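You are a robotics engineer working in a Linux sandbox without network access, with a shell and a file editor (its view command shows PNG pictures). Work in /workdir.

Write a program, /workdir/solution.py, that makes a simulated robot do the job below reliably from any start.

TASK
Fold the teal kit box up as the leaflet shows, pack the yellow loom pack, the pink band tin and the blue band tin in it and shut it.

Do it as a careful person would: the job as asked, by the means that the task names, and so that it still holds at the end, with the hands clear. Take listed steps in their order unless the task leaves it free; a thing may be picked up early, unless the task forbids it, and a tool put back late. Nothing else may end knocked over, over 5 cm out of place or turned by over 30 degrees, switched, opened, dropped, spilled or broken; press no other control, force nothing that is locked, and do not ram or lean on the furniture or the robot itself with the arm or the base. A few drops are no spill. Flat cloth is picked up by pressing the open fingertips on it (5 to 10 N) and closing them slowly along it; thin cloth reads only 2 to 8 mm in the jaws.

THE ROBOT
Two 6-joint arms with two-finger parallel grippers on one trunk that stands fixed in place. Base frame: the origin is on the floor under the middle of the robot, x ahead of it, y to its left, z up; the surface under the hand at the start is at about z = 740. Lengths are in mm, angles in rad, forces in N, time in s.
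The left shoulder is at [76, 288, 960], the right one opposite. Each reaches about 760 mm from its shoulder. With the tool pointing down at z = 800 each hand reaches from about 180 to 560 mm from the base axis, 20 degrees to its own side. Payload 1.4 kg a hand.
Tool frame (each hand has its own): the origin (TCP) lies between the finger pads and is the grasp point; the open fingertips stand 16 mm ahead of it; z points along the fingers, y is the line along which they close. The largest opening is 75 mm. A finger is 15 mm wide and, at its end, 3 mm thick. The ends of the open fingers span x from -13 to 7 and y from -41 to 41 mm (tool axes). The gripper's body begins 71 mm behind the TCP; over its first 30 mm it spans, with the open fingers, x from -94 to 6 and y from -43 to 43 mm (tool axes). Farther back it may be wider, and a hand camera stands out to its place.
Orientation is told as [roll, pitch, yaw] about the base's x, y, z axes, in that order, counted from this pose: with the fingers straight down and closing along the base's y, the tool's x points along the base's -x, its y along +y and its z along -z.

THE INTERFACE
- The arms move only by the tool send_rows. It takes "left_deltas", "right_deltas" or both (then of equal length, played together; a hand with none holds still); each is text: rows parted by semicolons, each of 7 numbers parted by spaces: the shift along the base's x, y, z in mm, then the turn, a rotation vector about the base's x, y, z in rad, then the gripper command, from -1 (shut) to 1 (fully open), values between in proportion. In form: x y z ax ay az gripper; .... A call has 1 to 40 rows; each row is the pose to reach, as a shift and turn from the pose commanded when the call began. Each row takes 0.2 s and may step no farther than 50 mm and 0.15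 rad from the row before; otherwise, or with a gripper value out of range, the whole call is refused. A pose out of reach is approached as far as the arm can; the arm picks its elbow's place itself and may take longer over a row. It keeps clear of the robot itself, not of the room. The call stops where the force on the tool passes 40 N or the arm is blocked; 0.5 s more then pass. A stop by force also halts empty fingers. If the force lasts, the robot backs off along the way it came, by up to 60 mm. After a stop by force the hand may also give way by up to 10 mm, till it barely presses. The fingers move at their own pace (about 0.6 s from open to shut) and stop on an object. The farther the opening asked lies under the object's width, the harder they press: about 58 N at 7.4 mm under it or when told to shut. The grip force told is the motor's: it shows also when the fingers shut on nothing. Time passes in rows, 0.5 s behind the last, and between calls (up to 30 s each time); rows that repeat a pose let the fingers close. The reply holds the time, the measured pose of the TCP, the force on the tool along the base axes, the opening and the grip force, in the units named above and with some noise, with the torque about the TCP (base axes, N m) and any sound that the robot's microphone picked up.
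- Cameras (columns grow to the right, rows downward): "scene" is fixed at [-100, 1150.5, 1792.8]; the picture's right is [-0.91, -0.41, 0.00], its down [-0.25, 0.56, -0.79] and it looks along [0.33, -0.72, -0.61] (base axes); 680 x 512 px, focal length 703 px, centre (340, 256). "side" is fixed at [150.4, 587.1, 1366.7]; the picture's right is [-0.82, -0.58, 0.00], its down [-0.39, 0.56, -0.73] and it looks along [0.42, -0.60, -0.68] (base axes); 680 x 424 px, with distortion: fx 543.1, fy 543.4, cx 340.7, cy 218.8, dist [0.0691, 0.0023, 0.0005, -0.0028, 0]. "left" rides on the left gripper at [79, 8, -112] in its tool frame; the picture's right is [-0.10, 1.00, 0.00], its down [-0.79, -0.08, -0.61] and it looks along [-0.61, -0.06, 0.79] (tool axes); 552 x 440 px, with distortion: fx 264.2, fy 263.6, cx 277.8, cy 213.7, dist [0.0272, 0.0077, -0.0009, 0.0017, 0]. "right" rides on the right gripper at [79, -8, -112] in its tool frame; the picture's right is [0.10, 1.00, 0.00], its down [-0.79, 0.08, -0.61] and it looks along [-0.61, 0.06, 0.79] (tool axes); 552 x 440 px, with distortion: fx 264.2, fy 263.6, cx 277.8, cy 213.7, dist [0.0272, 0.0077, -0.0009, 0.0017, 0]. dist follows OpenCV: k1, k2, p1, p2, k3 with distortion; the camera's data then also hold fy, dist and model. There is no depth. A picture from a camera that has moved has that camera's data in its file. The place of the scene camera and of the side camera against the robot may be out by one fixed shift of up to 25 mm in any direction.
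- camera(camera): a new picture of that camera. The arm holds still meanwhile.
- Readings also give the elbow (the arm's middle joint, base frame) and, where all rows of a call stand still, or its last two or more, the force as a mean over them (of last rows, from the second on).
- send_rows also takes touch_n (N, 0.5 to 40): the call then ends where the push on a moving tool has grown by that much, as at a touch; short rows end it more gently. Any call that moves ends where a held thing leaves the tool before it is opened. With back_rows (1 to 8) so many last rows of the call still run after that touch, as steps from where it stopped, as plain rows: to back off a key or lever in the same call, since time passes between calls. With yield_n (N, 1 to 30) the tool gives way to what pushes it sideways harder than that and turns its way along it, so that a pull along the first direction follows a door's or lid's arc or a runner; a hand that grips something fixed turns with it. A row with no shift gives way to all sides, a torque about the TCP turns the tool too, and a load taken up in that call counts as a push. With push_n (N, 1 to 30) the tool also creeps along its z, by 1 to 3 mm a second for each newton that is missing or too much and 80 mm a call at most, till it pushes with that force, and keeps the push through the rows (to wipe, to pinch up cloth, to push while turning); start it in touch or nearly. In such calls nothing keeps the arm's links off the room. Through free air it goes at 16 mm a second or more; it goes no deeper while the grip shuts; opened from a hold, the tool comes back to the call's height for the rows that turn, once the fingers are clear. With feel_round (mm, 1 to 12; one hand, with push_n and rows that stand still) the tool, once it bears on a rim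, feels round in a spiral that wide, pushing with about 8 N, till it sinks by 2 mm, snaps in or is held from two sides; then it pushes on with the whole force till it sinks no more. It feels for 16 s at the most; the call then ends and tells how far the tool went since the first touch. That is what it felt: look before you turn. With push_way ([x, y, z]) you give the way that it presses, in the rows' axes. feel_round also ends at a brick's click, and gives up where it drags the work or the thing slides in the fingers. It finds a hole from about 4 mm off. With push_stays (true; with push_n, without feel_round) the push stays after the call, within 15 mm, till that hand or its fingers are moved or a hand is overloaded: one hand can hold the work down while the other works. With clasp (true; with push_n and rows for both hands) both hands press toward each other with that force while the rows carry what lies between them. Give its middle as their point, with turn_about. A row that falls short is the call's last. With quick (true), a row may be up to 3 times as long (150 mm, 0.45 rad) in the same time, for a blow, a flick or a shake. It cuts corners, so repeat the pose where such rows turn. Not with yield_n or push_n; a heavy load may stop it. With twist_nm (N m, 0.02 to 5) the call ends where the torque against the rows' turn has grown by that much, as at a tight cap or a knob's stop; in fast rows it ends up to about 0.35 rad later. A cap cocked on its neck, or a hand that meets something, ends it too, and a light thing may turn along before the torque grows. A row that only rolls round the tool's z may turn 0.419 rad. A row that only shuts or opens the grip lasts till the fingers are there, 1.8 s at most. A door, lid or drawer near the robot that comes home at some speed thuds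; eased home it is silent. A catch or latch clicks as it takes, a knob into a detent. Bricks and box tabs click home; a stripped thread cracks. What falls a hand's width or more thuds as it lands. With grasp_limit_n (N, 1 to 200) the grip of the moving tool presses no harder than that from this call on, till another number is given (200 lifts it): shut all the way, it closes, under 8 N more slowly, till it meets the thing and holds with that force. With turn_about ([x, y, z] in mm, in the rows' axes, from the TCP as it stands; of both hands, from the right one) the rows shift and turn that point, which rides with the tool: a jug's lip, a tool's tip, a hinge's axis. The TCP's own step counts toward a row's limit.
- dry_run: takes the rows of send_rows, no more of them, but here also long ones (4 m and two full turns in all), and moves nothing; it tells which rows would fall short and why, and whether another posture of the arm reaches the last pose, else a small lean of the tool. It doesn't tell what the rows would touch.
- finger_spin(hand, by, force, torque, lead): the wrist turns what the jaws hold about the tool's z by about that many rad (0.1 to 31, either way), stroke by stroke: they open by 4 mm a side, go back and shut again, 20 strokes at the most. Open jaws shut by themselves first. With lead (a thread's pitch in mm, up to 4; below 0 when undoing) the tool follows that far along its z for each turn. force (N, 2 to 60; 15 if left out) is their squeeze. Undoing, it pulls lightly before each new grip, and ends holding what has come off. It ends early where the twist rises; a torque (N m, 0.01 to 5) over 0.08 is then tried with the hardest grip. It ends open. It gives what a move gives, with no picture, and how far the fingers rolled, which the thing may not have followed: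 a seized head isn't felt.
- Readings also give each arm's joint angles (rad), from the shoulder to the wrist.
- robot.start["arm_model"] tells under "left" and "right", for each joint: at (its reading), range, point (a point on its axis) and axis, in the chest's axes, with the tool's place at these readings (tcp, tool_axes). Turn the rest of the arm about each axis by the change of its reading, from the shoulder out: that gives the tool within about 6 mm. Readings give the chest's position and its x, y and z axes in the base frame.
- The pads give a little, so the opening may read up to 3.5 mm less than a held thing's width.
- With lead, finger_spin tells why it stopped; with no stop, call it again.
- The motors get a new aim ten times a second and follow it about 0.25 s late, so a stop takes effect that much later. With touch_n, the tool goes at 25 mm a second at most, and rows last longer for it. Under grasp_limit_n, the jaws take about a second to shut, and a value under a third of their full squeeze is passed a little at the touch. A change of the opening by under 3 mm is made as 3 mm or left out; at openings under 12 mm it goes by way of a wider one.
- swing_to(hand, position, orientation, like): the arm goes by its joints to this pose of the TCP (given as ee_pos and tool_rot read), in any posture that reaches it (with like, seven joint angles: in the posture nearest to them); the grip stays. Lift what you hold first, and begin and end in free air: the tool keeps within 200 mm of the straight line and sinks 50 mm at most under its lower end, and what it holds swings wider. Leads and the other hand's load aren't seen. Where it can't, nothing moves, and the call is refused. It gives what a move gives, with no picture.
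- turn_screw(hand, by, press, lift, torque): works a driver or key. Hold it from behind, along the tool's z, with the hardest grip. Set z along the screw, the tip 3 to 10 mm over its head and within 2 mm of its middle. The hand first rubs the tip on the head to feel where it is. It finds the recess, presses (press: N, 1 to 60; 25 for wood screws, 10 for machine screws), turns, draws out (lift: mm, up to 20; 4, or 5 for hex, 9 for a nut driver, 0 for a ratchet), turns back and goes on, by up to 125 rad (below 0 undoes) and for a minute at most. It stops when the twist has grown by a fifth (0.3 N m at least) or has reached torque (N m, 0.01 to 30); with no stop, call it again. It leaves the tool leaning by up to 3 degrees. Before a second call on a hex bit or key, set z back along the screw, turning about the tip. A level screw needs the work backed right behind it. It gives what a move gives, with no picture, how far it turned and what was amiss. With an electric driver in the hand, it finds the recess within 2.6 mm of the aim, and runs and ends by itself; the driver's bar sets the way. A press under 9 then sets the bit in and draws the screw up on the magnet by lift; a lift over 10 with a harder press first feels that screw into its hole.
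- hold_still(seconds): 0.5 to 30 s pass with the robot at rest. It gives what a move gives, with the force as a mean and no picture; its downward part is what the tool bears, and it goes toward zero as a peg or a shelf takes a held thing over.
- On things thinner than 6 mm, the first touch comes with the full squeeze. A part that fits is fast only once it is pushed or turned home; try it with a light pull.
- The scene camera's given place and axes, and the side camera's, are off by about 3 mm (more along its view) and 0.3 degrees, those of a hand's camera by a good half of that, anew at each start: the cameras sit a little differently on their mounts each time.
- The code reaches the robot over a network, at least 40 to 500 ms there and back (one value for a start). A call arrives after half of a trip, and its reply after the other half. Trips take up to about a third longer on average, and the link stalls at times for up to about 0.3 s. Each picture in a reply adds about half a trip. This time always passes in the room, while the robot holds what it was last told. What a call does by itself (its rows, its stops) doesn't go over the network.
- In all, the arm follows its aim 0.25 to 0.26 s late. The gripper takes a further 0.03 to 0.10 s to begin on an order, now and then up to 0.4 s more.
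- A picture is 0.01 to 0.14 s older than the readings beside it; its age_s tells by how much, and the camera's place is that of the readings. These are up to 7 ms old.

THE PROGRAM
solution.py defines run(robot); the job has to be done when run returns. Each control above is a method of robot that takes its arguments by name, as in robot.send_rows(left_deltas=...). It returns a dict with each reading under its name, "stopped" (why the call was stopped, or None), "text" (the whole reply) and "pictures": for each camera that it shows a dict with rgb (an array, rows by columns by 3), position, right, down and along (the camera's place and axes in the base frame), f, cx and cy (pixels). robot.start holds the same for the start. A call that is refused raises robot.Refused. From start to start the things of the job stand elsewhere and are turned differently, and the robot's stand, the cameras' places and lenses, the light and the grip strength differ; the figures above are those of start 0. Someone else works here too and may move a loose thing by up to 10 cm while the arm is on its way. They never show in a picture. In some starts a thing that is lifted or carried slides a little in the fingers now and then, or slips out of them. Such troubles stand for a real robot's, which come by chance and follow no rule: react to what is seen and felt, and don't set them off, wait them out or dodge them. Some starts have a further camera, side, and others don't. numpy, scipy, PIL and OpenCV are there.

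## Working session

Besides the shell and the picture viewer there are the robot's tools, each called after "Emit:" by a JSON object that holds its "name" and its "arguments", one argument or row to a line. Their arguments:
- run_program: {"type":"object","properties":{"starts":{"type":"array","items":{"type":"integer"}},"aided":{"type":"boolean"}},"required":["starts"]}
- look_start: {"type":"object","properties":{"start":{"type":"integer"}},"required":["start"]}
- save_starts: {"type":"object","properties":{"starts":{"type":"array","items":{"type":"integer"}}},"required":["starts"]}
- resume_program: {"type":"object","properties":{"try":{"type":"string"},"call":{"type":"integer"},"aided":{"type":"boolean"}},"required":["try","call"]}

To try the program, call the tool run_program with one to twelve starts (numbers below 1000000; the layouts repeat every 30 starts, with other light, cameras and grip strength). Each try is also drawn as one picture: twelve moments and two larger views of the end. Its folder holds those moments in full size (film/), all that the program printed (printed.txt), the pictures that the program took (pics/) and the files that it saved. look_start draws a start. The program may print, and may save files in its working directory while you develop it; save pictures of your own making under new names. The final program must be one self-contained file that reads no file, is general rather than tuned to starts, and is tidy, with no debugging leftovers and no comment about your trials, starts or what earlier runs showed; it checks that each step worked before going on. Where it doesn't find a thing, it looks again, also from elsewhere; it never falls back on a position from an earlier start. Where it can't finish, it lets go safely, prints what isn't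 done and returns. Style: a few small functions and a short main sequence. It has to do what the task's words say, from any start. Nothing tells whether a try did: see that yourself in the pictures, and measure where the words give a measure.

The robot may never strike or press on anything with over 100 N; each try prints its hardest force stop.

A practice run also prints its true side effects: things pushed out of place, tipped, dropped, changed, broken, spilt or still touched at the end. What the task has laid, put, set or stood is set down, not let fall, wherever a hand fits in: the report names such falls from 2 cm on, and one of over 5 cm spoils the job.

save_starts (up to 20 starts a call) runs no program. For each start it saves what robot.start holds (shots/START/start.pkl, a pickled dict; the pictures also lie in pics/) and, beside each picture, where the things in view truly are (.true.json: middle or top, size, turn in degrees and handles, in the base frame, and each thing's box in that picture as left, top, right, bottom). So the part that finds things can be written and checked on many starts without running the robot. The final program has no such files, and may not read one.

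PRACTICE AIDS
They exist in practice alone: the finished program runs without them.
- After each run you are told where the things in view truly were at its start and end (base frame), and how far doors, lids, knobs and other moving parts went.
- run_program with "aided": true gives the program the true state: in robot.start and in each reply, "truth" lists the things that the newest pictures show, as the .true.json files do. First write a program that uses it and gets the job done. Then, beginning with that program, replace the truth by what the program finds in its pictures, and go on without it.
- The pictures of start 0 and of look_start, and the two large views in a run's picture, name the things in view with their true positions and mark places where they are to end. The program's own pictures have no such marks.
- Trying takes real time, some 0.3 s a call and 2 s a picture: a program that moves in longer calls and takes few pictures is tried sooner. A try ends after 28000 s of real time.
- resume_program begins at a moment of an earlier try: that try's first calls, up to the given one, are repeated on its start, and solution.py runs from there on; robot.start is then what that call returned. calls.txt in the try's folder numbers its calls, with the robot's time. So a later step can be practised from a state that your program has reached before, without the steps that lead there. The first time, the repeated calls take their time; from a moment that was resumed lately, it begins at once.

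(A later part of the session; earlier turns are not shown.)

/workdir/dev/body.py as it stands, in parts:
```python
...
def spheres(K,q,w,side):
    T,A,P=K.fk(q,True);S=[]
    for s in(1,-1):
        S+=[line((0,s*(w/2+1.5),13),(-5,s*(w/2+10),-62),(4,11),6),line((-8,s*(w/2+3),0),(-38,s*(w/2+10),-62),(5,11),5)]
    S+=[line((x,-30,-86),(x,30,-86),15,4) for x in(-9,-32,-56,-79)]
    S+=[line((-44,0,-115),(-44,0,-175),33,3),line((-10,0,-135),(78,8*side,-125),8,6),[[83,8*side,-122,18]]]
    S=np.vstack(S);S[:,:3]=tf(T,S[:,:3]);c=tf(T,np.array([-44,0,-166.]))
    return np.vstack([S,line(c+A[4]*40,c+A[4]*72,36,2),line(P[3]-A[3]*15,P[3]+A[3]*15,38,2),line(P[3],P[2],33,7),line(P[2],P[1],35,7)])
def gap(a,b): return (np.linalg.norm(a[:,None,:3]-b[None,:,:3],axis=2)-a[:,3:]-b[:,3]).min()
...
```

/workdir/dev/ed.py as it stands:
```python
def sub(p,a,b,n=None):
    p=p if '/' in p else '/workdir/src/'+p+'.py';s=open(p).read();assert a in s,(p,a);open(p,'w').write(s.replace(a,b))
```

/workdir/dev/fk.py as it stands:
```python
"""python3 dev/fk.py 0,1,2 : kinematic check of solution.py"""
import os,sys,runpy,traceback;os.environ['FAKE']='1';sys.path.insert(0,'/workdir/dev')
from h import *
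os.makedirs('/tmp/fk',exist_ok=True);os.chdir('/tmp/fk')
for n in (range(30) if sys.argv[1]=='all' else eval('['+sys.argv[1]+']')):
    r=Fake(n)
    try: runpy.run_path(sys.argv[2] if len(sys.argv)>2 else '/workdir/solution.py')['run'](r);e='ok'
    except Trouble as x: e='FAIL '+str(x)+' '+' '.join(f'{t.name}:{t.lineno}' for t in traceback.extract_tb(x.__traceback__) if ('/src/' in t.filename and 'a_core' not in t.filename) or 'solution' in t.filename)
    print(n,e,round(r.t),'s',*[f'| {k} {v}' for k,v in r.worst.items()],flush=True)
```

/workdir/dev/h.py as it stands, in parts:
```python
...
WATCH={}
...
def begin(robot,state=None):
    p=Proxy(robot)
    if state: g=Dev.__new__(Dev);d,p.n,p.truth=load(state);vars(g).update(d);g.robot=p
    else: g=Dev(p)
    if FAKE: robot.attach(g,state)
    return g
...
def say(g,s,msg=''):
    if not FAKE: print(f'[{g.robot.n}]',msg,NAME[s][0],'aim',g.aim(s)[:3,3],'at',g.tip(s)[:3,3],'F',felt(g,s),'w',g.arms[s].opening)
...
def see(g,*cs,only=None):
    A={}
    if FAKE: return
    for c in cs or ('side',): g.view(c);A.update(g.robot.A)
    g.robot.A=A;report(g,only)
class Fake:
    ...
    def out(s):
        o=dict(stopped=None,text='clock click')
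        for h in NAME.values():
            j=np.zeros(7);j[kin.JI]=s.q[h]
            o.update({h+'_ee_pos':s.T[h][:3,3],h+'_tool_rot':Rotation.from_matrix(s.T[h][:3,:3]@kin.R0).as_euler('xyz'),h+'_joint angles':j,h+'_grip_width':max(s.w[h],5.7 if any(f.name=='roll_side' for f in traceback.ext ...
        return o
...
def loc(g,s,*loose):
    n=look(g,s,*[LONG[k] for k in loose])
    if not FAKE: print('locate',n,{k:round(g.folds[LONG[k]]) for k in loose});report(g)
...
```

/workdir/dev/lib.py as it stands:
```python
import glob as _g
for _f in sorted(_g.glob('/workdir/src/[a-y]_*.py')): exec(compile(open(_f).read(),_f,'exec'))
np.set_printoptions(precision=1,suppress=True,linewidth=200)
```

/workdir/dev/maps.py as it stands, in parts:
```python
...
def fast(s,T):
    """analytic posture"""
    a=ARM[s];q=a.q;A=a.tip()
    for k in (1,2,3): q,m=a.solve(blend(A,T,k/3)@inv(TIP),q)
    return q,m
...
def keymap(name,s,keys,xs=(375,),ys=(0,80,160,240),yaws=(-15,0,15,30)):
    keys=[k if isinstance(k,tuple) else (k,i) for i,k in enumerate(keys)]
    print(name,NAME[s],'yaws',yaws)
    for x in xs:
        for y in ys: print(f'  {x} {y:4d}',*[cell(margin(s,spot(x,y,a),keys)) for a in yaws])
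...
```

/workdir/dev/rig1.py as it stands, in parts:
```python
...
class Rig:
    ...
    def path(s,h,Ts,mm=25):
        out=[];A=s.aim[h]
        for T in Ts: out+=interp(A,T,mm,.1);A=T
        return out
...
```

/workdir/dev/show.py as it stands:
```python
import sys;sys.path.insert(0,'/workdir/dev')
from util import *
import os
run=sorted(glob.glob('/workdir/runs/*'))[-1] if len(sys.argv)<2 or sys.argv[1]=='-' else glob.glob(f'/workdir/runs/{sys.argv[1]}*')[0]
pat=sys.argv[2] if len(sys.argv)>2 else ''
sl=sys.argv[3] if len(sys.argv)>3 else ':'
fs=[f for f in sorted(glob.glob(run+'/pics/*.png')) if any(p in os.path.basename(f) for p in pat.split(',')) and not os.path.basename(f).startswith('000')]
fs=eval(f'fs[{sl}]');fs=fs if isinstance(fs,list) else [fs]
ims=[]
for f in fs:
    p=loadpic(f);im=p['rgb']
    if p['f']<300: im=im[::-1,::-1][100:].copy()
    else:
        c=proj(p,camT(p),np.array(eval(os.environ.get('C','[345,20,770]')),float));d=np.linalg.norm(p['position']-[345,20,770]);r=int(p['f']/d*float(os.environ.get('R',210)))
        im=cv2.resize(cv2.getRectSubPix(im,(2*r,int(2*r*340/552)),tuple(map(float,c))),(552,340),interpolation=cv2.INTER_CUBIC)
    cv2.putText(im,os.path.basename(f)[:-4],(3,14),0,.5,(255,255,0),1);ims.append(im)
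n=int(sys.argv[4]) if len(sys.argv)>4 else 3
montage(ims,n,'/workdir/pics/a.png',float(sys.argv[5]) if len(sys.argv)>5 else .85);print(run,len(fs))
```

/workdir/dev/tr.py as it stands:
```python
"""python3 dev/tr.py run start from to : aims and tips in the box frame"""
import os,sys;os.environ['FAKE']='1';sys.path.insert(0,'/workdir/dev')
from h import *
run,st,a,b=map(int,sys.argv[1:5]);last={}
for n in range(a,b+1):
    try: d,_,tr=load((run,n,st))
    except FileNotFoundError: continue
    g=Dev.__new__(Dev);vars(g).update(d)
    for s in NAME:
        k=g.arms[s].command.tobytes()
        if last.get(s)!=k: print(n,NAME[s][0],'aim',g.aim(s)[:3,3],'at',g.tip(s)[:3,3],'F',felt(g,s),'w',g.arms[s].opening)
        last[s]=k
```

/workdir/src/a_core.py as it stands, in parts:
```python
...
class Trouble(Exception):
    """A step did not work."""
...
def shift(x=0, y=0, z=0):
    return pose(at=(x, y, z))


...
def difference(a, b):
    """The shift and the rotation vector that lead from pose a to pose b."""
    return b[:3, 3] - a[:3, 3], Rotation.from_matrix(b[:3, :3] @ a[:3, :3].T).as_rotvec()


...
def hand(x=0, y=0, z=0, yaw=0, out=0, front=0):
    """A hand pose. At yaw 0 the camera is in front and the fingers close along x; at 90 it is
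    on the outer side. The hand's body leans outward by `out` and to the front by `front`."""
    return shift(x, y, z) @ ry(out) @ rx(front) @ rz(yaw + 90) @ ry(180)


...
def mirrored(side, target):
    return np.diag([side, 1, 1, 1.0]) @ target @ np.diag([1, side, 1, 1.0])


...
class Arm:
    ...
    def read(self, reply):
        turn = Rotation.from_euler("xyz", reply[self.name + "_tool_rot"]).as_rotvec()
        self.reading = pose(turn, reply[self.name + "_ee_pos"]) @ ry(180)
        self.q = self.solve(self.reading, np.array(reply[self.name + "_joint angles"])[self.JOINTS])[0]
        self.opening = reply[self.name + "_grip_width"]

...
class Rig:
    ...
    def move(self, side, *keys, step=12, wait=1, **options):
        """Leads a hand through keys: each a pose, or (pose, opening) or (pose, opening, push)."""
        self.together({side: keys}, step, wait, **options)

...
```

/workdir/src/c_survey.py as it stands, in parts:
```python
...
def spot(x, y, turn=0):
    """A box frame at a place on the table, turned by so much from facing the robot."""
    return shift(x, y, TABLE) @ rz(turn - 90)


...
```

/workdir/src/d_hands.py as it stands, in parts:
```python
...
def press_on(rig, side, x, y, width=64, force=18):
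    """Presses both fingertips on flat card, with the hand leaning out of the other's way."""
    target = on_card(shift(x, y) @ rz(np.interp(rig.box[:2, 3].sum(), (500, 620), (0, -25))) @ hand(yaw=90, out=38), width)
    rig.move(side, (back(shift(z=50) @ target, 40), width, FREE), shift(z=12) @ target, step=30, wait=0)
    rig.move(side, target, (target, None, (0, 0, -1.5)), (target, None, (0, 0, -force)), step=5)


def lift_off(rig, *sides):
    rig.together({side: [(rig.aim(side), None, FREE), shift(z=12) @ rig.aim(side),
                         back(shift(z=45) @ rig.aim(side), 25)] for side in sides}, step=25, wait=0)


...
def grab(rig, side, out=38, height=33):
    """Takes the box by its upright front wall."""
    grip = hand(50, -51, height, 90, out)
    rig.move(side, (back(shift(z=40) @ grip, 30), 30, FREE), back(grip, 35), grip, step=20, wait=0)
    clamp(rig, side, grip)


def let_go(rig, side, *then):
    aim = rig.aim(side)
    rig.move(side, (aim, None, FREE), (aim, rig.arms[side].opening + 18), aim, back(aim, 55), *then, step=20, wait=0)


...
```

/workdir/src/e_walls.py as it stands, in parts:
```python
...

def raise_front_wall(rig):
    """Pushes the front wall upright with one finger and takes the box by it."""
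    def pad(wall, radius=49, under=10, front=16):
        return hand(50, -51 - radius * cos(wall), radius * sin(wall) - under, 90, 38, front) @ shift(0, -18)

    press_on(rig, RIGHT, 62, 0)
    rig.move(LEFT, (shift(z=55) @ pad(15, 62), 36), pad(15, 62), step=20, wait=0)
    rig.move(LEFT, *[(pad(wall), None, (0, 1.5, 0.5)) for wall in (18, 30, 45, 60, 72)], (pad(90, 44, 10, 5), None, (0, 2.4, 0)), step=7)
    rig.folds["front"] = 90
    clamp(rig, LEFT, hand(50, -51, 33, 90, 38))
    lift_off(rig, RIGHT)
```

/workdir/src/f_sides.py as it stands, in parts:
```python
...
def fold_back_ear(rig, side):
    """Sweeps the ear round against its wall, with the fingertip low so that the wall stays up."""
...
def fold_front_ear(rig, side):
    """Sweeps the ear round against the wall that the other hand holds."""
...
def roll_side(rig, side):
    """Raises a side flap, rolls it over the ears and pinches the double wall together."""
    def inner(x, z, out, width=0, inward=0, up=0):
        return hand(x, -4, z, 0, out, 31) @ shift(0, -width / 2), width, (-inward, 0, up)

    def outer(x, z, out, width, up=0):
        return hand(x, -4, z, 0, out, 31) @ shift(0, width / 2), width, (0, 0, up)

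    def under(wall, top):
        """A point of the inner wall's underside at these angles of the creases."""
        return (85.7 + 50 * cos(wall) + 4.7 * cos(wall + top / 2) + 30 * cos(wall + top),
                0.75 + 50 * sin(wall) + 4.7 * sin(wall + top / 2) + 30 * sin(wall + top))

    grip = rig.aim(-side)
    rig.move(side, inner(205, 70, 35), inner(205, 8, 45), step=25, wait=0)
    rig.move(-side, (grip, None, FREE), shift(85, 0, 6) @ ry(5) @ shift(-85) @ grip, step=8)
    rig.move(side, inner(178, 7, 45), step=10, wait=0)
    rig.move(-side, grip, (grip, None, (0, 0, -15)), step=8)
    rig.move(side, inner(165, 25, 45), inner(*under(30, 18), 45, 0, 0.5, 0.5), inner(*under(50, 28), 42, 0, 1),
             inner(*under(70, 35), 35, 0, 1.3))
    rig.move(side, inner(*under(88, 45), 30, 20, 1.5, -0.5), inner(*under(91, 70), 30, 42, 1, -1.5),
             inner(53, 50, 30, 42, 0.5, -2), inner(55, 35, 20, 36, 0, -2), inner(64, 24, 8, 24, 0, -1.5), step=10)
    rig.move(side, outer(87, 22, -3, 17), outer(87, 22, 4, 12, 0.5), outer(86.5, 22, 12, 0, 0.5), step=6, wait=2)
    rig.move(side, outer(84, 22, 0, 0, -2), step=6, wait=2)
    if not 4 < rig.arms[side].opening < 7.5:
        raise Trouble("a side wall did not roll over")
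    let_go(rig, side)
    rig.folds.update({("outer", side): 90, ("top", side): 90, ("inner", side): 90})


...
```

Emit:
{"name": "resume_program", "arguments": {
  "try": "089_start2",
  "call": 241,
  "aided": true
}}

```text
start 2: the program ran to its end; ended at 341 s after 23 calls; force stops 0; side effects: kit box front is still touched; picture: runs/092_start2/film.png
truly, at the start (base frame, mm): teal kit box middle [277.0, 108.0, 741.0], turned -106.0 degrees; yellow loom pack middle [504.0, -254.0, 758.0], turned -99.0 degrees; teal kit box inside top [281.0, 107.0, 742.0], turned -106.0 degrees; pink band tin middle [356.0, -231.0, 757.0], turned -99.0 degrees; blue band tin middle [430.0, -243.0, 757.0], turned -99.0 degrees; teal kit box back wall middle [350.0, 87.0, 741.0], turned to -0.0 degrees (shut 90.0, open 0.0); party goods board middle [430.0, -243.0, 744.0], turned -99.0 degrees; teal kit box right back ear middle [319.0, -13.0, 741.0], turned to 0.0 degrees (shut 90.0, open 0.0); teal kit box lid middle [422.0, 66.0, 741.0], turned to -0.0 degrees (shut 90.0, open 0.0); teal kit box right outer wall middle [246.0, 2.0, 741.0], turned to -0.0 degrees (shut 90.0, open 0.0); teal kit box left back ear middle [378.0, 189.0, 741.0], turned to 0.0 degrees (shut 90.0, open 0.0); teal kit box right lid wing middle [397.0, -26.0, 741.0], turned to 0.0 degrees (shut 90.0, open 0.0); teal kit box front wall middle [204.0, 130.0, 741.0], turned to 0.0 degrees (shut 90.0, open 0.0); teal kit box left outer wall middle [308.0, 215.0, 741.0], turned to -0.0 degrees (shut 90.0, open 0.0); teal kit box right wall top middle [239.0, -24.0, 741.0], turned to -0.0 degrees (shut 90.0, open 0.0); teal kit box left lid wing middle [450.0, 158.0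, 741.0], turned to 0.0 degrees (shut 90.0, open 0.0)
truly, at the end (base frame, mm): teal kit box middle [394.0, 91.0, 741.0], turned -85.0 degrees; yellow loom pack middle [504.0, -254.0, 758.0], turned -99.0 degrees; teal kit box inside top [398.0, 91.0, 742.0], turned -85.0 degrees; pink band tin middle [356.0, -231.0, 757.0], turned -99.0 degrees; blue band tin middle [430.0, -243.0, 757.0], turned -99.0 degrees; teal kit box left front ear middle [348.0, 188.0, 765.0], turned to 37.7 degrees (shut 90.0, open 0.0); teal kit box front wall middle [343.0, 87.0, 766.0], turned to 89.2 degrees (shut 90.0, open 0.0); teal kit box right wall top middle [402.0, 8.0, 792.0], turned to 78.4 degrees (shut 90.0, open 0.0); teal kit box right lid wing middle [466.0, 1.0, 842.0], turned to -0.9 degrees (shut 90.0, open 0.0); teal kit box left outer wall middle [385.0, 202.0, 741.0], turned to 0.9 degrees (shut 90.0, open 0.0); teal kit box right inner wall middle [401.0, 10.0, 768.0], turned to 100.7 degrees (shut 90.0, open 0.0); teal kit box right outer wall middle [402.0, 5.0, 766.0], turned to 89.5 degrees (shut 90.0, open 0.0); teal kit box left wall top middle [382.0, 229.0, 742.0], turned to 0.9 degrees (shut 90.0, open 0.0); teal kit box right back ear middle [433.0, 11.0, 767.0], turned to 89.4 degrees (shut 90.0, open 0.0); teal kit box back wall middle [448.0, 96.0, 766.0], turned to 83.1 degrees (shut 90.0, open 0.0); teal kit box left back ear middle [444.0, 201.0, 764.0], turned to -14.1 degrees (shut 90.0, open 0.0)
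truly, parts that move: teal kit box back wall turns from 90 (shut) to 0 (open) degrees: -0 at the start, -0 to 83.1 on the way, 83.1 at the end; teal kit box right back ear turns from 90 (shut) to 0 (open) degrees: 0 at the start, 0 to 90.1 on the way, 89.4 at the end; teal kit box lid turns from 90 (shut) to 0 (open) degrees: -0 at the start, -0 to -0 on the way, -0 at the end; teal kit box right outer wall turns from 90 (shut) to 0 (open) degrees: -0 at the start, -0 to 90.6 on the way, 89.5 at the end; teal kit box left back ear turns from 90 (shut) to 0 (open) degrees: 0 at the start, -14.1 to 0 on the way, -14.1 at the end; teal kit box right lid wing turns from 90 (shut) to 0 (open) degrees: 0 at the start, -0.9 to 0 on the way, -0.9 at the end; teal kit box front wall turns from 90 (shut) to 0 (open) degrees: 0 at the start, 0 to 89.3 on the way, 89.2 at the end; teal kit box left outer wall turns from 90 (shut) to 0 (open) degrees: -0 at the start, -0 to 0.9 on the way, 0.9 at the end
[243]  r aim [84. -4. 22.] at [80.1 -6.1 21.7] F [ 1.4  0.3 -4.1] w 6.1
[244] box [-4.  5.  0.] 0 tilt 0 bw=82 fw=89 riw=110 row=90 rwt=70
False
[246]  r aim [84. -4. 22.] at [80.7 -6.2 21.5] F [ 1.5  0.5 -3.3] w 8.2
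[247] box [-4.  5.  0.] 0 tilt 0 bw=82 fw=89 riw=104 row=90 rwt=76
False
[249]  r aim [84. -4. 22.] at [81.5 -6.5 21.9] F [ 1.7  0.6 -3.1] w 10.7
[250] box [-4.  5.  0.] 0 tilt 0 bw=83 fw=89 riw=98 row=90 rwt=82
False
[252]  r aim [84. -4. 22.] at [82.  -6.3 22.3] F [ 1.4  1.  -2.9] w 12.8
[253] box [-4.  5.  0.] 0 tilt 0 bw=83 fw=89 riw=95 row=91 rwt=86
False
[257] box [-4.  5.  0.] 0 tilt 0 bw=83 fw=89 lfe=38 rbe=89 rfe=89 riw=101 row=90 rwt=78
[264] box [-4.  5.  0.] 0 tilt 0 bw=83 fw=89 lbe=-14 lfe=38 rbe=89 riw=101 row=90 rwt=78
```

```bash
cd /workdir; python3 dev/tr.py 92 2 255 264; C=[400,30,790] R=120 python3 dev/show.py - scene,right -3: 3 .75
```

```text
255 l aim [ 50. -51.  33.] at [ 50.6 -50.5  32.9] F [ -0.3   0.1 -14.5] w 1.5
255 r aim [ 84.  -32.3  73.1] at [ 84.4 -33.4  72.3] F [-0.1 -0.1 -0. ] w 25.8
259 r aim [83.  0. 60.] at [82.5 -0.6 61.5] F [-0.2  0.3 -0.8] w 19.8
261 r aim [83.  0. 54.] at [124.7 -45.9   4.6] F [ 1.7 -1.  -1.7] w 19.6
263 r aim [ 96.8  -3.5 119.5] at [ 96.7  -4.7 118.9] F [0.  0.1 0.2] w 19.8
/workdir/runs/092_start2 3
```

View /workdir/pics/a.png

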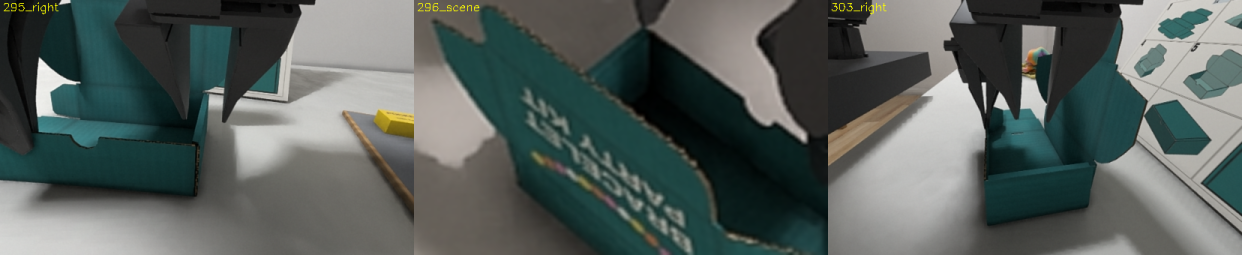

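```bash
cd /workdir; cat > /tmp/m.py <<'E'
import sys;sys.path.insert(0,'/workdir/dev')
from maps import *
for s in (RIGHT,LEFT):
  for yaw,out,fr in ((60,0,15),(80,5,20),(45,5,25)):
    keymap(f'yaw{yaw} out{out} front{fr}',s,[hand(83,0,54,yaw,out,fr),hand(83,0,85,yaw,out,fr)],xs=(392,),ys=(80,240),yaws=(-10,0,10,20))
E
python3 /tmp/m.py
cat > solution.py <<'E'
import sys;sys.path.insert(0,'/workdir/dev')
from h import *
def run(robot):
    g=begin(robot,(92,257,2));s=RIGHT
    def tips(z, force=0):
        return hand(80.5, 0, z, 80, 5, 20), 0, (0, 0, -force)
    g.heard=''
    g.move(s, tips(85), tips(60), step=20, wait=0)
    for f in (4,8,12,18):
        g.move(s, tips(52.5), tips(52.5, f), step=4)
        say(g,s);see(g,s,only='row rwt riw fw bw');print('click' in g.heard)
    lift_off(g,s);see(g,s)
E
python3 dev/fk.py 2 2>&1 | tail -1
```

```text
yaw60 out0 front15 right yaws (-10, 0, 10, 20)
  392   80   36(4:1  )       39(4:1  )       41(4:1  )       42(4:1  )    
  392  240  -99(x:0  )      -99(x:0  )      -99(x:0  )      -99(x:0  )    
yaw80 out5 front20 right yaws (-10, 0, 10, 20)
  392   80   49(4:1  )       52(4:1  )       55(4:1  )       56(4:1  )    
  392  240  -99(x:0  )      -99(x:0  )      -99(x:0  )      -99(x:0  )    
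yaw45 out5 front25 right yaws (-10, 0, 10, 20)
  392   80   53(4:1  )       57(4:1  )       60(4:1  )       61(4:1  )    
  392  240  -99(x:0  )      -99(x:1  )       12(3:1  )       12(3:1  )    
yaw60 out0 front15 left yaws (-10, 0, 10, 20)
  392   80   56(4:1  )       55(4:1  )       53(4:1  )       51(4:1  )    
  392  240   49(3:0  )       47(3:0  )       45(3:0  )       44(3:0  )    
yaw80 out5 front20 left yaws (-10, 0, 10, 20)
  392   80   50(3:0  )       49(3:0  )       49(3:0  )       50(3:0  )    
  392  240   29(6:0  )       38(3:0  )       36(3:0  )       34(3:0  )    
yaw45 out5 front25 left yaws (-10, 0, 10, 20)
  392   80   49(3:0  )       48(3:0  )       47(3:0  )       48(3:0  )    
  392  240   42(3:0  )       38(3:0  )       35(3:0  )       33(3:0  )    
2 ok 17 s
```

Emit:
{"name": "resume_program", "arguments": {
  "try": "092_start2",
  "call": 257,
  "aided": true
}}

```text
start 2: the program ran to its end; ended at 351 s after 17 calls; force stops 0; side effects: kit box front is still touched; picture: runs/093_start2/film.png
truly, at the start (base frame, mm): teal kit box middle [277.0, 108.0, 741.0], turned -106.0 degrees; yellow loom pack middle [504.0, -254.0, 758.0], turned -99.0 degrees; teal kit box inside top [281.0, 107.0, 742.0], turned -106.0 degrees; pink band tin middle [356.0, -231.0, 757.0], turned -99.0 degrees; blue band tin middle [430.0, -243.0, 757.0], turned -99.0 degrees; teal kit box back wall middle [350.0, 87.0, 741.0], turned to -0.0 degrees (shut 90.0, open 0.0); party goods board middle [430.0, -243.0, 744.0], turned -99.0 degrees; teal kit box right back ear middle [319.0, -13.0, 741.0], turned to 0.0 degrees (shut 90.0, open 0.0); teal kit box lid middle [422.0, 66.0, 741.0], turned to -0.0 degrees (shut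 90.0, open 0.0); teal kit box right outer wall middle [246.0, 2.0, 741.0], turned to -0.0 degrees (shut 90.0, open 0.0); teal kit box left back ear middle [378.0, 189.0, 741.0], turned to 0.0 degrees (shut 90.0, open 0.0); teal kit box right lid wing middle [397.0, -26.0, 741.0], turned to 0.0 degrees (shut 90.0, open 0.0); teal kit box front wall middle [204.0, 130.0, 741.0], turned to 0.0 degrees (shut 90.0, open 0.0); teal kit box left outer wall middle [308.0, 215.0, 741.0], turned to -0.0 degrees (shut 90.0, open 0.0); teal kit box right wall top middle [239.0, -24.0, 741.0], turned to -0.0 degrees (shut 90.0, open 0.0); teal kit box left lid wing middle [450.0, 158.0, 741.0], turned to 0.0 degrees (shut 90.0, open 0.0)
truly, at the end (base frame, mm): teal kit box middle [394.0, 91.0, 741.0], turned -85.0 degrees; yellow loom pack middle [504.0, -254.0, 758.0], turned -99.0 degrees; teal kit box inside top [398.0, 91.0, 742.0], turned -85.0 degrees; pink band tin middle [356.0, -231.0, 757.0], turned -99.0 degrees; blue band tin middle [430.0, -243.0, 757.0], turned -99.0 degrees; teal kit box left front ear middle [348.0, 188.0, 765.0], turned to 37.7 degrees (shut 90.0, open 0.0); teal kit box front wall middle [343.0, 86.0, 766.0], turned to 89.3 degrees (shut 90.0, open 0.0); teal kit box right wall top middle [402.0, 8.0, 791.0], turned to 83.2 degrees (shut 90.0, open 0.0); teal kit box left outer wall middle [385.0, 202.0, 741.0], turned to 0.9 degrees (shut 90.0, open 0.0); teal kit box right lid wing middle [465.0, 1.0, 842.0], turned to -0.9 degrees (shut 90.0, open 0.0); teal kit box left wall top middle [382.0, 229.0, 742.0], turned to 0.9 degrees (shut 90.0, open 0.0); teal kit box right inner wall middle [401.0, 10.0, 767.0], turned to 95.9 degrees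 (shut 90.0, open 0.0); teal kit box right outer wall middle [402.0, 5.0, 766.0], turned to 89.4 degrees (shut 90.0, open 0.0); teal kit box back wall middle [448.0, 96.0, 766.0], turned to 83.4 degrees (shut 90.0, open 0.0); teal kit box right back ear middle [433.0, 10.0, 767.0], turned to 89.4 degrees (shut 90.0, open 0.0); teal kit box left lid wing middle [438.0, 188.0, 843.0], turned to 35.0 degrees (shut 90.0, open 0.0)
truly, parts that move: teal kit box back wall turns from 90 (shut) to 0 (open) degrees: -0 at the start, -0 to 83.4 on the way, 83.4 at the end; teal kit box right back ear turns from 90 (shut) to 0 (open) degrees: 0 at the start, 0 to 90.1 on the way, 89.4 at the end; teal kit box lid turns from 90 (shut) to 0 (open) degrees: -0 at the start, -0 to 0.3 on the way, 0.3 at the end; teal kit box right outer wall turns from 90 (shut) to 0 (open) degrees: -0 at the start, -0 to 90.6 on the way, 89.4 at the end; teal kit box left back ear turns from 90 (shut) to 0 (open) degrees: 0 at the start, 0 to 0 on the way, 0 at the end; teal kit box right lid wing turns from 90 (shut) to 0 (open) degrees: 0 at the start, -0.9 to 0 on the way, -0.9 at the end; teal kit box front wall turns from 90 (shut) to 0 (open) degrees: 0 at the start, 0 to 89.3 on the way, 89.3 at the end; teal kit box left outer wall turns from 90 (shut) to 0 (open) degrees: -0 at the start, -0 to 0.9 on the way, 0.9 at the end
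[261]  r aim [80.5  0.  52.5] at [79.2 -0.9 52.2] F [ 0.3  0.1 -3.9] w 0.0
[262] box [-4.  5.  0.] 0 tilt 0 bw=83 fw=89 riw=98 row=90 rwt=82
False
[264]  r aim [80.5  0.  52.5] at [79.4 -1.4 50.9] F [ 0.2 -0.  -7.6] w 0.0
[265] box [-4.  5.  0.] 0 tilt 0 bw=83 fw=89 riw=97 row=89 rwt=82
False
[267]  r aim [80.5  0.  52.5] at [80.  -2.4 49.7] F [  0.2  -0.1 -11.2] w 0.0
[268] box [-4.  5.  0.] 0 tilt 0 bw=83 fw=89 riw=95 row=89 rwt=84
False
[270]  r aim [80.5  0.  52.5] at [81.1 -3.8 47.8] F [  0.3  -0.3 -16.6] w 0.0
[271] box [-4.  5.  0.] 0 tilt 0 bw=83 fw=89 riw=94 row=89 rwt=85
False
[274] box [-4.  5.  0.] 0 tilt 0 bw=83 fw=89 lfe=38 llw=35 rbe=89 riw=96 row=89 rwt=83
```

```bash
cd /workdir; cat > solution.py <<'E'
import sys;sys.path.insert(0,'/workdir/dev')
from h import *
def run(robot):
    g=begin(robot,(86,169,2));s=LEFT
    def finger(y, z, ahead=0, down=0, out=50):
        return hand(64, y, z, 0, out, 3), 0, (0, -ahead, -down)
    g.move(s,finger(18, 28, 2.8, 2.5,44), finger(14, 20, 3.8, 6,30),step=8);say(g,s);see(g,'scene')
    for f in (14,20,26,32):
        g.move(s,finger(11,13,5,f,18),step=8,wait=2);say(g,s,norm(difference(g.arms[s].command,g.arms[s].reading)[0]));see(g,'scene')
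    g.move(LEFT, finger(14,20,3,6,25),finger(16, 28, 1, 2,40), finger(30, 38), finger(50, 42), finger(72, 40),wait=0);see(g,'scene')
E
HIT=1 python3 dev/fk.py 2 2>&1 | tail -1
```

```text
2 ok 14 s
```

Emit:
{"name": "resume_program", "arguments": {
  "try": "086_start2",
  "call": 169,
  "aided": true
}}

```text
start 2: the program ran to its end; ended at 239 s after 18 calls; force stops 0; side effects: kit box right inner is still touched; picture: runs/094_start2/film.png
truly, at the start (base frame, mm): teal kit box middle [277.0, 108.0, 741.0], turned -106.0 degrees; yellow loom pack middle [504.0, -254.0, 758.0], turned -99.0 degrees; teal kit box inside top [281.0, 107.0, 742.0], turned -106.0 degrees; pink band tin middle [356.0, -231.0, 757.0], turned -99.0 degrees; blue band tin middle [430.0, -243.0, 757.0], turned -99.0 degrees; teal kit box back wall middle [350.0, 87.0, 741.0], turned to -0.0 degrees (shut 90.0, open 0.0); party goods board middle [430.0, -243.0, 744.0], turned -99.0 degrees; teal kit box right back ear middle [319.0, -13.0, 741.0], turned to 0.0 degrees (shut 90.0, open 0.0); teal kit box lid middle [422.0, 66.0, 741.0], turned to -0.0 degrees (shut 90.0, open 0.0); teal kit box right outer wall middle [246.0, 2.0, 741.0], turned to -0.0 degrees (shut 90.0, open 0.0); teal kit box left back ear middle [378.0, 189.0, 741.0], turned to 0.0 degrees (shut 90.0, open 0.0); teal kit box right lid wing middle [397.0, -26.0, 741.0], turned to 0.0 degrees (shut 90.0, open 0.0); teal kit box front wall middle [204.0, 130.0, 741.0], turned to 0.0 degrees (shut 90.0, open 0.0); teal kit box left outer wall middle [308.0, 215.0, 741.0], turned to -0.0 degrees (shut 90.0, open 0.0); teal kit box right wall top middle [239.0, -24.0, 741.0], turned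 to -0.0 degrees (shut 90.0, open 0.0); teal kit box left lid wing middle [450.0, 158.0, 741.0], turned to 0.0 degrees (shut 90.0, open 0.0)
truly, at the end (base frame, mm): teal kit box middle [391.0, 90.0, 741.0], turned -85.0 degrees; yellow loom pack middle [504.0, -254.0, 758.0], turned -99.0 degrees; teal kit box inside top [395.0, 90.0, 742.0], turned -85.0 degrees; pink band tin middle [356.0, -231.0, 757.0], turned -99.0 degrees; blue band tin middle [430.0, -243.0, 757.0], turned -99.0 degrees; teal kit box right inner wall middle [406.0, -74.0, 741.0], turned to 0.5 degrees (shut 90.0, open 0.0); teal kit box right wall top middle [404.0, -48.0, 741.0], turned to -0.4 degrees (shut 90.0, open 0.0); teal kit box left back ear middle [444.0, 195.0, 766.0], turned to -41.5 degrees (shut 90.0, open 0.0); teal kit box right outer wall middle [401.0, -21.0, 741.0], turned to -0.0 degrees (shut 90.0, open 0.0); teal kit box left lid wing middle [409.0, 184.0, 840.0], turned to 34.9 degrees (shut 90.0, open 0.0); teal kit box back wall middle [438.0, 94.0, 766.0], turned to 98.8 degrees (shut 90.0, open 0.0); teal kit box right back ear middle [462.0, -3.0, 766.0], turned to -44.1 degrees (shut 90.0, open 0.0); teal kit box right front ear middle [328.0, -22.0, 749.0], turned to 0.7 degrees (shut 90.0, open 0.0); teal kit box left outer wall middle [381.0, 200.0, 741.0], turned to 0.9 degrees (shut 90.0, open 0.0); teal kit box lid middle [427.0, 93.0, 840.0], turned to -0.7 degrees (shut 90.0, open 0.0); teal kit box left wall top middle [379.0, 228.0, 742.0], turned to 0.0 degrees (shut 90.0, open 0.0)
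truly, parts that move: teal kit box back wall turns from 90 (shut) to 0 (open) degrees: -0 at the start, -0 to 166.2 on the way, 98.8 at the end; teal kit box right back ear turns from 90 (shut) to 0 (open) degrees: 0 at the start, -79.1 to 0.1 on the way, -44.1 at the end; teal kit box lid turns from 90 (shut) to 0 (open) degrees: -0 at the start, -23.3 to 44.4 on the way, -0.7 at the end; teal kit box right outer wall turns from 90 (shut) to 0 (open) degrees: -0 at the start, -0 to 2.1 on the way, -0 at the end; teal kit box left back ear turns from 90 (shut) to 0 (open) degrees: 0 at the start, -74.7 to 0 on the way, -41.5 at the end; teal kit box right lid wing turns from 90 (shut) to 0 (open) degrees: 0 at the start, -0.8 to 0.1 on the way, -0.8 at the end; teal kit box front wall turns from 90 (shut) to 0 (open) degrees: 0 at the start, 0 to 45.7 on the way, 21.5 at the end; teal kit box left outer wall turns from 90 (shut) to 0 (open) degrees: -0 at the start, -0 to 1.1 on the way, 0.9 at the end
[171]  l aim [64. 14. 20.] at [62.4 13.6 25. ] F [-0.8 -3.4 -8.6] w 0.0
[172] box [ 4. -5.  0.] 2 tilt 0 bw=147 lbe=-10 llw=46 rbe=-10
[174] 70.964204616338 l aim [64. 11. 13.] at [63.9  8.3 18.4] F [ -1.   -4.4 -17.5] w 0.0
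[175] box [ 4. -5.  0.] 2 tilt 0 bw=154 lbe=-29 llw=40 rbe=-29
[177] 80.94768611002394 l aim [64. 11. 13.] at [64.7  5.3 12.1] F [ -0.1  -4.5 -19.7] w 0.0
[178] box [ 4. -5.  0.] 2 tilt 0 bw=164 lbe=-61 llw=32 rbe=-61
[180] 94.93966560804051 l aim [64. 11. 13.] at [65.1  4.3 10.5] F [  0.3  -4.7 -24.8] w 0.0
[181] box [ 4. -5.  0.] 2 tilt 0 bw=163 lbe=-75 llw=31 rbe=-77
[183] 101.2089872071735 l aim [64. 11. 13.] at [65.5  3.   7.4] F [  0.8  -4.5 -27.3] w 0.0
[184] box [ 4. -5.  0.] 2 tilt 0 bw=163 lbe=-75 llw=31 rbe=-79
[187] box [ 4. -5.  0.] 2 tilt 0 bw=99 lbe=-42 llw=35 rbe=-44
```

```bash
cd /workdir; python3 - <<'E'
s=open('src/e_walls.py').read()
a=s.index('    def finger(y, z, ahead');b=s.index('def raise_front_wall')
s=s[:a]+'''    def finger(y, z, ahead=0, down=0, out=50):
        return hand(64, y, z, 0, out, 3), 0, (0, -ahead, -down)

    press_on(rig, RIGHT, 155, 0)
    rig.move(LEFT, (hand(180, 100, 70, 0, 35, 20), 0), hand(150, 112, 14, 0, 39, 16), step=25, wait=0)
    rig.move(LEFT, finger(112, 14), finger(105, 35), finger(85, 55, 0.7), finger(60, 65, 1.2), finger(46, 62, 1.5))
    rig.move(LEFT, finger(48, 42, 2.2), finger(38, 40, 2.6), finger(26, 36, 2.8, 1), finger(18, 28, 2.8, 2.5, 44),
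             finger(14, 20, 3.8, 6, 30), finger(11, 13, 4.2, 8, 18), step=8)
    for force in range(9, 30):
        _, y, z = rig.tip(LEFT)[:3, 3]
        if np.degrees(np.arctan2(z, y - 51)) > 159:
            break
        rig.move(LEFT, finger(11, 13, min(3 + force / 7, 5), force, 18))
    rig.move(LEFT, finger(14, 20, 3, 6, 25), finger(16, 28, 1, 2, 40), finger(30, 38), finger(50, 42), finger(72, 40),
             hand(160, 85, 45, 0, 38, 17), wait=0)
    lift_off(rig, RIGHT)
    rig.folds.update({"back": 88, ("wing", LEFT): 35, ("front ear", LEFT): 38, ("back ear", LEFT): -20, ("back ear", RIGHT): -20})


'''+s[b:]
open('src/e_walls.py','w').write(s)
s=open('src/f_sides.py').read()
a=s.index('    rig.move(side, outer(87, 22, -3, 17)')
s=s[:a]+'''    rig.move(side, outer(87, 22, -3, 17), outer(87, 22, 4, 12, 0.5), outer(86.5, 22, 12, 0, 0.5), outer(84, 22, 0, 0, -2),
             step=6, wait=2)
    if not 4 < rig.arms[side].opening < 7.5:
        raise Trouble("a side wall did not roll over")
    rig.box = rig.box @ shift(side * (rig.tip(side)[0, 3] - 83.3))
    # Leaning the shut fingers inward shears the inner wall down, so that its tabs enter their slots.
    rig.move(side, outer(84, 22, -16, 0, -5), step=6, wait=2)
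    rig.move(side, outer(84, 22, -16, 0), outer(76, 22, -16, 26), outer(71, 26, 0, 26), outer(71, 70, 5, 26), step=15, wait=0)
    rig.folds.update({("outer", side): 90, ("top", side): 90, ("inner", side): 90})


def lock_side(rig, side):
    """Presses on the top of a double wall till its tabs click into the floor; the other hand lets go."""
    def tip(z, force=0):
        return shift(83, 0, z) @ rz(30 if side == RIGHT else 0) @ hand(yaw=90, front=26), 0, (0, 0, -force)

    rig.move(side, tip(80), tip(60), step=20, wait=0)
    rig.move(side, tip(53), tip(53, 14), step=4)
    let_go(rig, -side, hand(175, -20, 90, 45, 35, 15))
    if "click" not in rig.heard:
        # The ear of a back wall that leans holds the top up.
        behind = [hand(175, 100, 60, 0, 35, 20), hand(150, 95, 30, 0, 42, 14), hand(68, 85, 30, 0, 50, 3)]
        rig.move(-side, (behind[0], 0), *behind[1:], step=25, wait=0)
        rig.move(-side, hand(68, 62, 30, 0, 50, 3), (hand(68, 58, 30, 0, 50, 3), None, (0, -3.5, 0)), step=6)
        rig.move(side, tip(53, 5), tip(53, 14), tip(53, 5), tip(53, 24))
        rig.move(-side, (behind[2], None, FREE), *behind[1::-1], step=25, wait=0)
    lift_off(rig, side)
    if "click" not in rig.heard:
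        raise Trouble("the tabs of a side wall did not click")
'''
s=s.replace("    grip = rig.aim(-side)\n","    grip, rig.heard = rig.aim(-side), \"\"\n")
open('src/f_sides.py','w').write(s)
E
cat > solution.py <<'E'
import sys;sys.path.insert(0,'/workdir/dev')
from h import *
WATCH.update(lock_side='scene')
def run(robot):
    g=begin(robot,(92,257,2));g.heard='';g.box=g.box@shift(-2.5)
    lock_side(g,RIGHT);see(g,RIGHT)
E
sed -i "s/text='clock click'/text='clock '+os.environ.get('CLICK','click')/" dev/h.py
CLICK=no HIT=2 python3 dev/fk.py 2 2>&1 | tail -1
```

```text
2 FAIL the tabs of a side wall did not click run:6 lock_side:77 29 s | let_go:76l  l/fw/f1:-1 l/fw/f-1:-1 | lock_side:72l  l/bw/f1:-3 l/bw/f-1:-4 l/l/f-1:1 l/lbe/f1:-4 l/lbe/f-1:-4 l/llw/f-1:0
```

```bash
cd /workdir; python3 - <<'E'
import sys;sys.path.insert(0,'dev')
from ed import sub
sub('f_sides',"hand(150, 95, 30, 0, 42, 14), hand(68, 85, 30, 0, 50, 3)]","hand(140, 100, 50, 0, 42, 14), hand(62, 90, 44, 0, 50, 3)]")
sub('f_sides',"hand(68, 62, 30, 0, 50, 3), (hand(68, 58, 30, 0, 50, 3), None","hand(62, 64, 44, 0, 50, 3), (hand(62, 58, 44, 0, 50, 3), None")
E
CLICK=no HIT=2 python3 dev/fk.py 2 2>&1 | tail -1
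```

```text
2 FAIL the tabs of a side wall did not click run:6 lock_side:77 29 s | let_go:76l  l/fw/f1:-1 l/fw/f-1:-1 | lock_side:72l  l/bw/f1:-3 l/bw/f-1:-3 l/l/f1:-3 l/l/f-1:-4 l/lbe/f1:1 l/llw/f1:-3 l/llw/f-1:-4
```

Emit:
{"name": "resume_program", "arguments": {
  "try": "092_start2",
  "call": 257,
  "aided": true
}}

```text
start 2: the program ran to its end; ended at 349 s after 11 calls; force stops 0; side effects: none; picture: runs/095_start2/film.png
truly, at the start (base frame, mm): teal kit box middle [277.0, 108.0, 741.0], turned -106.0 degrees; yellow loom pack middle [504.0, -254.0, 758.0], turned -99.0 degrees; teal kit box inside top [281.0, 107.0, 742.0], turned -106.0 degrees; pink band tin middle [356.0, -231.0, 757.0], turned -99.0 degrees; blue band tin middle [430.0, -243.0, 757.0], turned -99.0 degrees; teal kit box back wall middle [350.0, 87.0, 741.0], turned to -0.0 degrees (shut 90.0, open 0.0); party goods board middle [430.0, -243.0, 744.0], turned -99.0 degrees; teal kit box right back ear middle [319.0, -13.0, 741.0], turned to 0.0 degrees (shut 90.0, open 0.0); teal kit box lid middle [422.0, 66.0, 741.0], turned to -0.0 degrees (shut 90.0, open 0.0); teal kit box right outer wall middle [246.0, 2.0, 741.0], turned to -0.0 degrees (shut 90.0, open 0.0); teal kit box left back ear middle [378.0, 189.0, 741.0], turned to 0.0 degrees (shut 90.0, open 0.0); teal kit box right lid wing middle [397.0, -26.0, 741.0], turned to 0.0 degrees (shut 90.0, open 0.0); teal kit box front wall middle [204.0, 130.0, 741.0], turned to 0.0 degrees (shut 90.0, open 0.0); teal kit box left outer wall middle [308.0, 215.0, 741.0], turned to -0.0 degrees (shut 90.0, open 0.0); teal kit box right wall top middle [239.0, -24.0, 741.0], turned to -0.0 degrees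 (shut 90.0, open 0.0); teal kit box left lid wing middle [450.0, 158.0, 741.0], turned to 0.0 degrees (shut 90.0, open 0.0)
truly, at the end (base frame, mm): teal kit box middle [394.0, 91.0, 741.0], turned -85.0 degrees; yellow loom pack middle [504.0, -254.0, 758.0], turned -99.0 degrees; teal kit box inside top [398.0, 91.0, 742.0], turned -85.0 degrees; pink band tin middle [356.0, -231.0, 757.0], turned -99.0 degrees; blue band tin middle [430.0, -243.0, 757.0], turned -99.0 degrees; teal kit box right lid wing middle [457.0, 0.0, 843.0], turned to -0.9 degrees (shut 90.0, open 0.0); teal kit box right wall top middle [402.0, 8.0, 791.0], turned to 89.4 degrees (shut 90.0, open 0.0); teal kit box left inner wall middle [380.0, 255.0, 743.0], turned to 0.7 degrees (shut 90.0, open 0.0); teal kit box right inner wall middle [402.0, 10.0, 767.0], turned to 89.8 degrees (shut 90.0, open 0.0); teal kit box right outer wall middle [402.0, 5.0, 766.0], turned to 89.4 degrees (shut 90.0, open 0.0); teal kit box left front ear middle [348.0, 188.0, 765.0], turned to 37.7 degrees (shut 90.0, open 0.0); teal kit box left wall top middle [382.0, 229.0, 742.0], turned to 0.9 degrees (shut 90.0, open 0.0); teal kit box left lid wing middle [430.0, 187.0, 843.0], turned to 35.0 degrees (shut 90.0, open 0.0); teal kit box right back ear middle [432.0, 10.0, 765.0], turned to 89.4 degrees (shut 90.0, open 0.0); teal kit box lid middle [448.0, 96.0, 841.0], turned to 0.3 degrees (shut 90.0, open 0.0); teal kit box left outer wall middle [385.0, 202.0, 741.0], turned to 0.9 degrees (shut 90.0, open 0.0)
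truly, parts that move: teal kit box back wall turns from 90 (shut) to 0 (open) degrees: -0 at the start, -0 to 83.4 on the way, 83.4 at the end; teal kit box right back ear turns from 90 (shut) to 0 (open) degrees: 0 at the start, 0 to 89.4 on the way, 89.4 at the end; teal kit box lid turns from 90 (shut) to 0 (open) degrees: -0 at the start, -0 to 0.3 on the way, 0.3 at the end; teal kit box right outer wall turns from 90 (shut) to 0 (open) degrees: -0 at the start, -0 to 89.5 on the way, 89.4 at the end; teal kit box left back ear turns from 90 (shut) to 0 (open) degrees: 0 at the start, 0 to 0 on the way, 0 at the end; teal kit box right lid wing turns from 90 (shut) to 0 (open) degrees: 0 at the start, -0.9 to 0 on the way, -0.9 at the end; teal kit box front wall turns from 90 (shut) to 0 (open) degrees: 0 at the start, 0 to 89.2 on the way, 89.2 at the end; teal kit box left outer wall turns from 90 (shut) to 0 (open) degrees: -0 at the start, -0 to 0.9 on the way, 0.9 at the end
[259] lock_side:65 r aim [83.  0. 60.] at [82.7 -0.6 60.6] F [-0.   0.2 -0.7] w 0.0
[260] box [-2.  5.  0.] 0 tilt 0 fw=89 lfe=38 rbe=89 rfe=89 riw=101 row=90 rwt=78
[262] lock_side:66 r aim [83.  0. 53.] at [82.6 -5.6 47.9] F [  0.7  -0.1 -12.8] w 0.0
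[263] box [-2.  5.  0.] 0 tilt 0 bw=83 fw=89 lfe=38 rbe=89 rfe=89 riw=92 row=89 rwt=87
   ! 265 heard: click
[268] box [-2.  5.  0.] 0 tilt 0 lfe=38 llw=35 rbe=89 riw=90 row=89 rwt=89
```

```bash
cd /workdir; cat > solution.py <<'E'
import sys;sys.path.insert(0,'/workdir/dev')
from h import *
WATCH.update(roll_side='scene')
def run(robot):
    g=begin(robot,(95,268,2));s=LEFT
    g.folds.update({("outer", 1): 90, ("top", 1): 90, ("inner", 1): 90,("wing", LEFT): 35, ("front ear", LEFT): 38, ("back ear", LEFT): -15})
    loc(g,RIGHT);grab(g,RIGHT);say(g,RIGHT)
    fold_back_ear(g,s);fold_front_ear(g,s);see(g,s,'scene')
    roll_side(g,s);lock_side(g,s);see(g,s,'scene')
E
HIT=1 python3 dev/fk.py 2 2>&1 | tail -1
```

```text
2 ok 71 s | fold_back_ear:11l  l/lfe/palm:2 l/llw/palm:-7 | fold_back_ear:12l  l/lfe/palm:3 l/llw/palm:2 | roll_side:55l arms22 | roll_side:56l arms5 | lock_side:65l arms19
```

```bash
cd /workdir; cat dev/body.py; cat > /tmp/m.py <<'E'
import sys;sys.path.insert(0,'/workdir/dev')
from maps import *
def sph(s,B,T,w):
    q,m=fast(s,B@mirrored(s,T));return body.spheres(K[s],q,w,-s)
for y in (80,160,240):
  B=spot(392,y,3+(y-60)*.04)
  for s in (RIGHT,LEFT):
    o=[]
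    for hx,ho,hf in ((50,38,0),(60,38,0),(60,45,0),(60,38,-10),(60,45,-10)):
      H=sph(-s,B,hand(hx,-51,33,90,ho,hf),0)
      o.append('|%d,%d,%d z%.0f'%(hx,ho,hf,(H[22:,2]-H[22:,3]).min()-740))
      for fr in (31,40): o.append('%.0f'%body.gap(H,sph(s,B,hand(84,-4,22,0,-16,fr),6)))
    print(y,NAME[s],*o)
E
python3 /tmp/m.py
```

```text
import numpy as np,cv2
from kin import *
from util import proj,camT
from scipy.spatial import ConvexHull
def boxp(x,y,z): return np.array([[a,b,c] for a in x for b in y for c in z],float)
def cyl(a,b,r,n=10):
    a,b=np.array(a,float),np.array(b,float);d=(b-a)/np.linalg.norm(b-a);u=np.cross(d,[.3,.5,.8]);u/=np.linalg.norm(u);v=np.cross(d,u)
    c=r*(np.cos(t:=np.arange(n)*2*np.pi/n)[:,None]*u+np.sin(t)[:,None]*v);return np.vstack([a+c,b+c])
def hand(w,side):
    out={}
    for s in(1,-1):
        F=np.vstack([boxp((-5,6),(0,3),(16,)),boxp((-45,6),(0,22),(-60,)),boxp((-45,6),(0,22),(-71,))]);F[:,1]=(F[:,1]+w/2)*s;out['f%d'%s]=F
    out['palm']=boxp((-94,6),(-43,43),(-71,-101))
    out['motor']=cyl((-44,0,-100),(-44,0,-150),33)
    out['rod']=cyl((-15,0,-112),(80,8*side,-116),7)
    out['cam']=boxp((68,96),(8*side-12,8*side+12),(-128,-104))
    return out
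def draw(im,p,C,parts,col):
    for V in parts:
        uv=proj(p,C,V).astype(np.float32);cv2.polylines(im,[(cv2.convexHull(uv)*16).astype(np.int32)],True,col,1,cv2.LINE_AA,4)
def tf(T,V): return V@T[:3,:3].T+T[:3,3]
def line(a,b,r,n): return np.c_[np.linspace(a,b,n),np.linspace(*(r if np.ndim(r) else (r,r)),n)]
def spheres(K,q,w,side):
    T,A,P=K.fk(q,True);S=[]
    for s in(1,-1):
        S+=[line((0,s*(w/2+1.5),13),(-5,s*(w/2+10),-62),(4,11),6),line((-8,s*(w/2+3),0),(-38,s*(w/2+10),-62),(5,11),5)]
    S+=[line((x,-30,-86),(x,30,-86),15,4) for x in(-9,-32,-56,-79)]
    S+=[line((-44,0,-115),(-44,0,-175),33,3),line((-10,0,-135),(78,8*side,-125),8,6),[[83,8*side,-122,18]]]
    S=np.vstack(S);S[:,:3]=tf(T,S[:,:3]);c=tf(T,np.array([-44,0,-166.]))
    return np.vstack([S,line(c+A[4]*40,c+A[4]*72,36,2),line(P[3]-A[3]*15,P[3]+A[3]*15,38,2),line(P[3],P[2],33,7),line(P[2],P[1],35,7)])
def gap(a,b): return (np.linalg.norm(a[:,None,:3]-b[None,:,:3],axis=2)-a[:,3:]-b[:,3]).min()
def beam(a,x=150,z0=850,z1=900,which=False):
    a=a[:-4];d=np.hypot(np.maximum(a[:,0]-x,0),np.maximum(np.maximum(z0-a[:,2],a[:,2]-z1),0))-a[:,3];d[41:48]+=20
    if which: return d.min(),d.argmin()
    return d.min()
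80 right |50,38,0 z73 44 44 |60,38,0 z73 53 53 |60,45,0 z54 68 68 |60,38,-10 z70 50 49 |60,45,-10 z51 65 63
80 left |50,38,0 z73 18 17 |60,38,0 z73 25 24 |60,45,0 z54 37 37 |60,38,-10 z70 24 24 |60,45,-10 z51 35 37
160 right |50,38,0 z73 44 44 |60,38,0 z73 53 53 |60,45,0 z54 68 68 |60,38,-10 z70 50 49 |60,45,-10 z51 65 63
160 left |50,38,0 z73 30 29 |60,38,0 z73 36 36 |60,45,0 z54 49 49 |60,38,-10 z70 35 36 |60,45,-10 z51 46 49
240 right |50,38,0 z73 61 44 |60,38,0 z73 71 53 |60,45,0 z54 86 68 |60,38,-10 z70 67 49 |60,45,-10 z51 82 63
240 left |50,38,0 z73 39 39 |60,38,0 z73 47 47 |60,45,0 z54 61 62 |60,38,-10 z70 47 48 |60,45,-10 z51 60 63
```

```bash
cd /workdir; python3 - <<'E'
import sys;sys.path.insert(0,'dev')
from ed import sub
sub('d_hands',"def grab(rig, side, out=38, height=33):","def grab(rig, side, out=48):")
sub('d_hands',"grip = hand(50, -51, height, 90, out)","grip = hand(50, -51, 38, 90, out)")
E
sed -i "s/WATCH.update(roll_side='scene')/WATCH.update(roll_side='scene',fold_back_ear='scene')/" solution.py
HIT=1 python3 dev/fk.py 2 2>&1 | tail -1
```

```text
2 ok 71 s | fold_back_ear:11l  l/lfe/palm:2 l/llw/palm:-7 | fold_back_ear:12l  l/lfe/palm:3 l/llw/palm:2 | roll_side:56l arms16
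```

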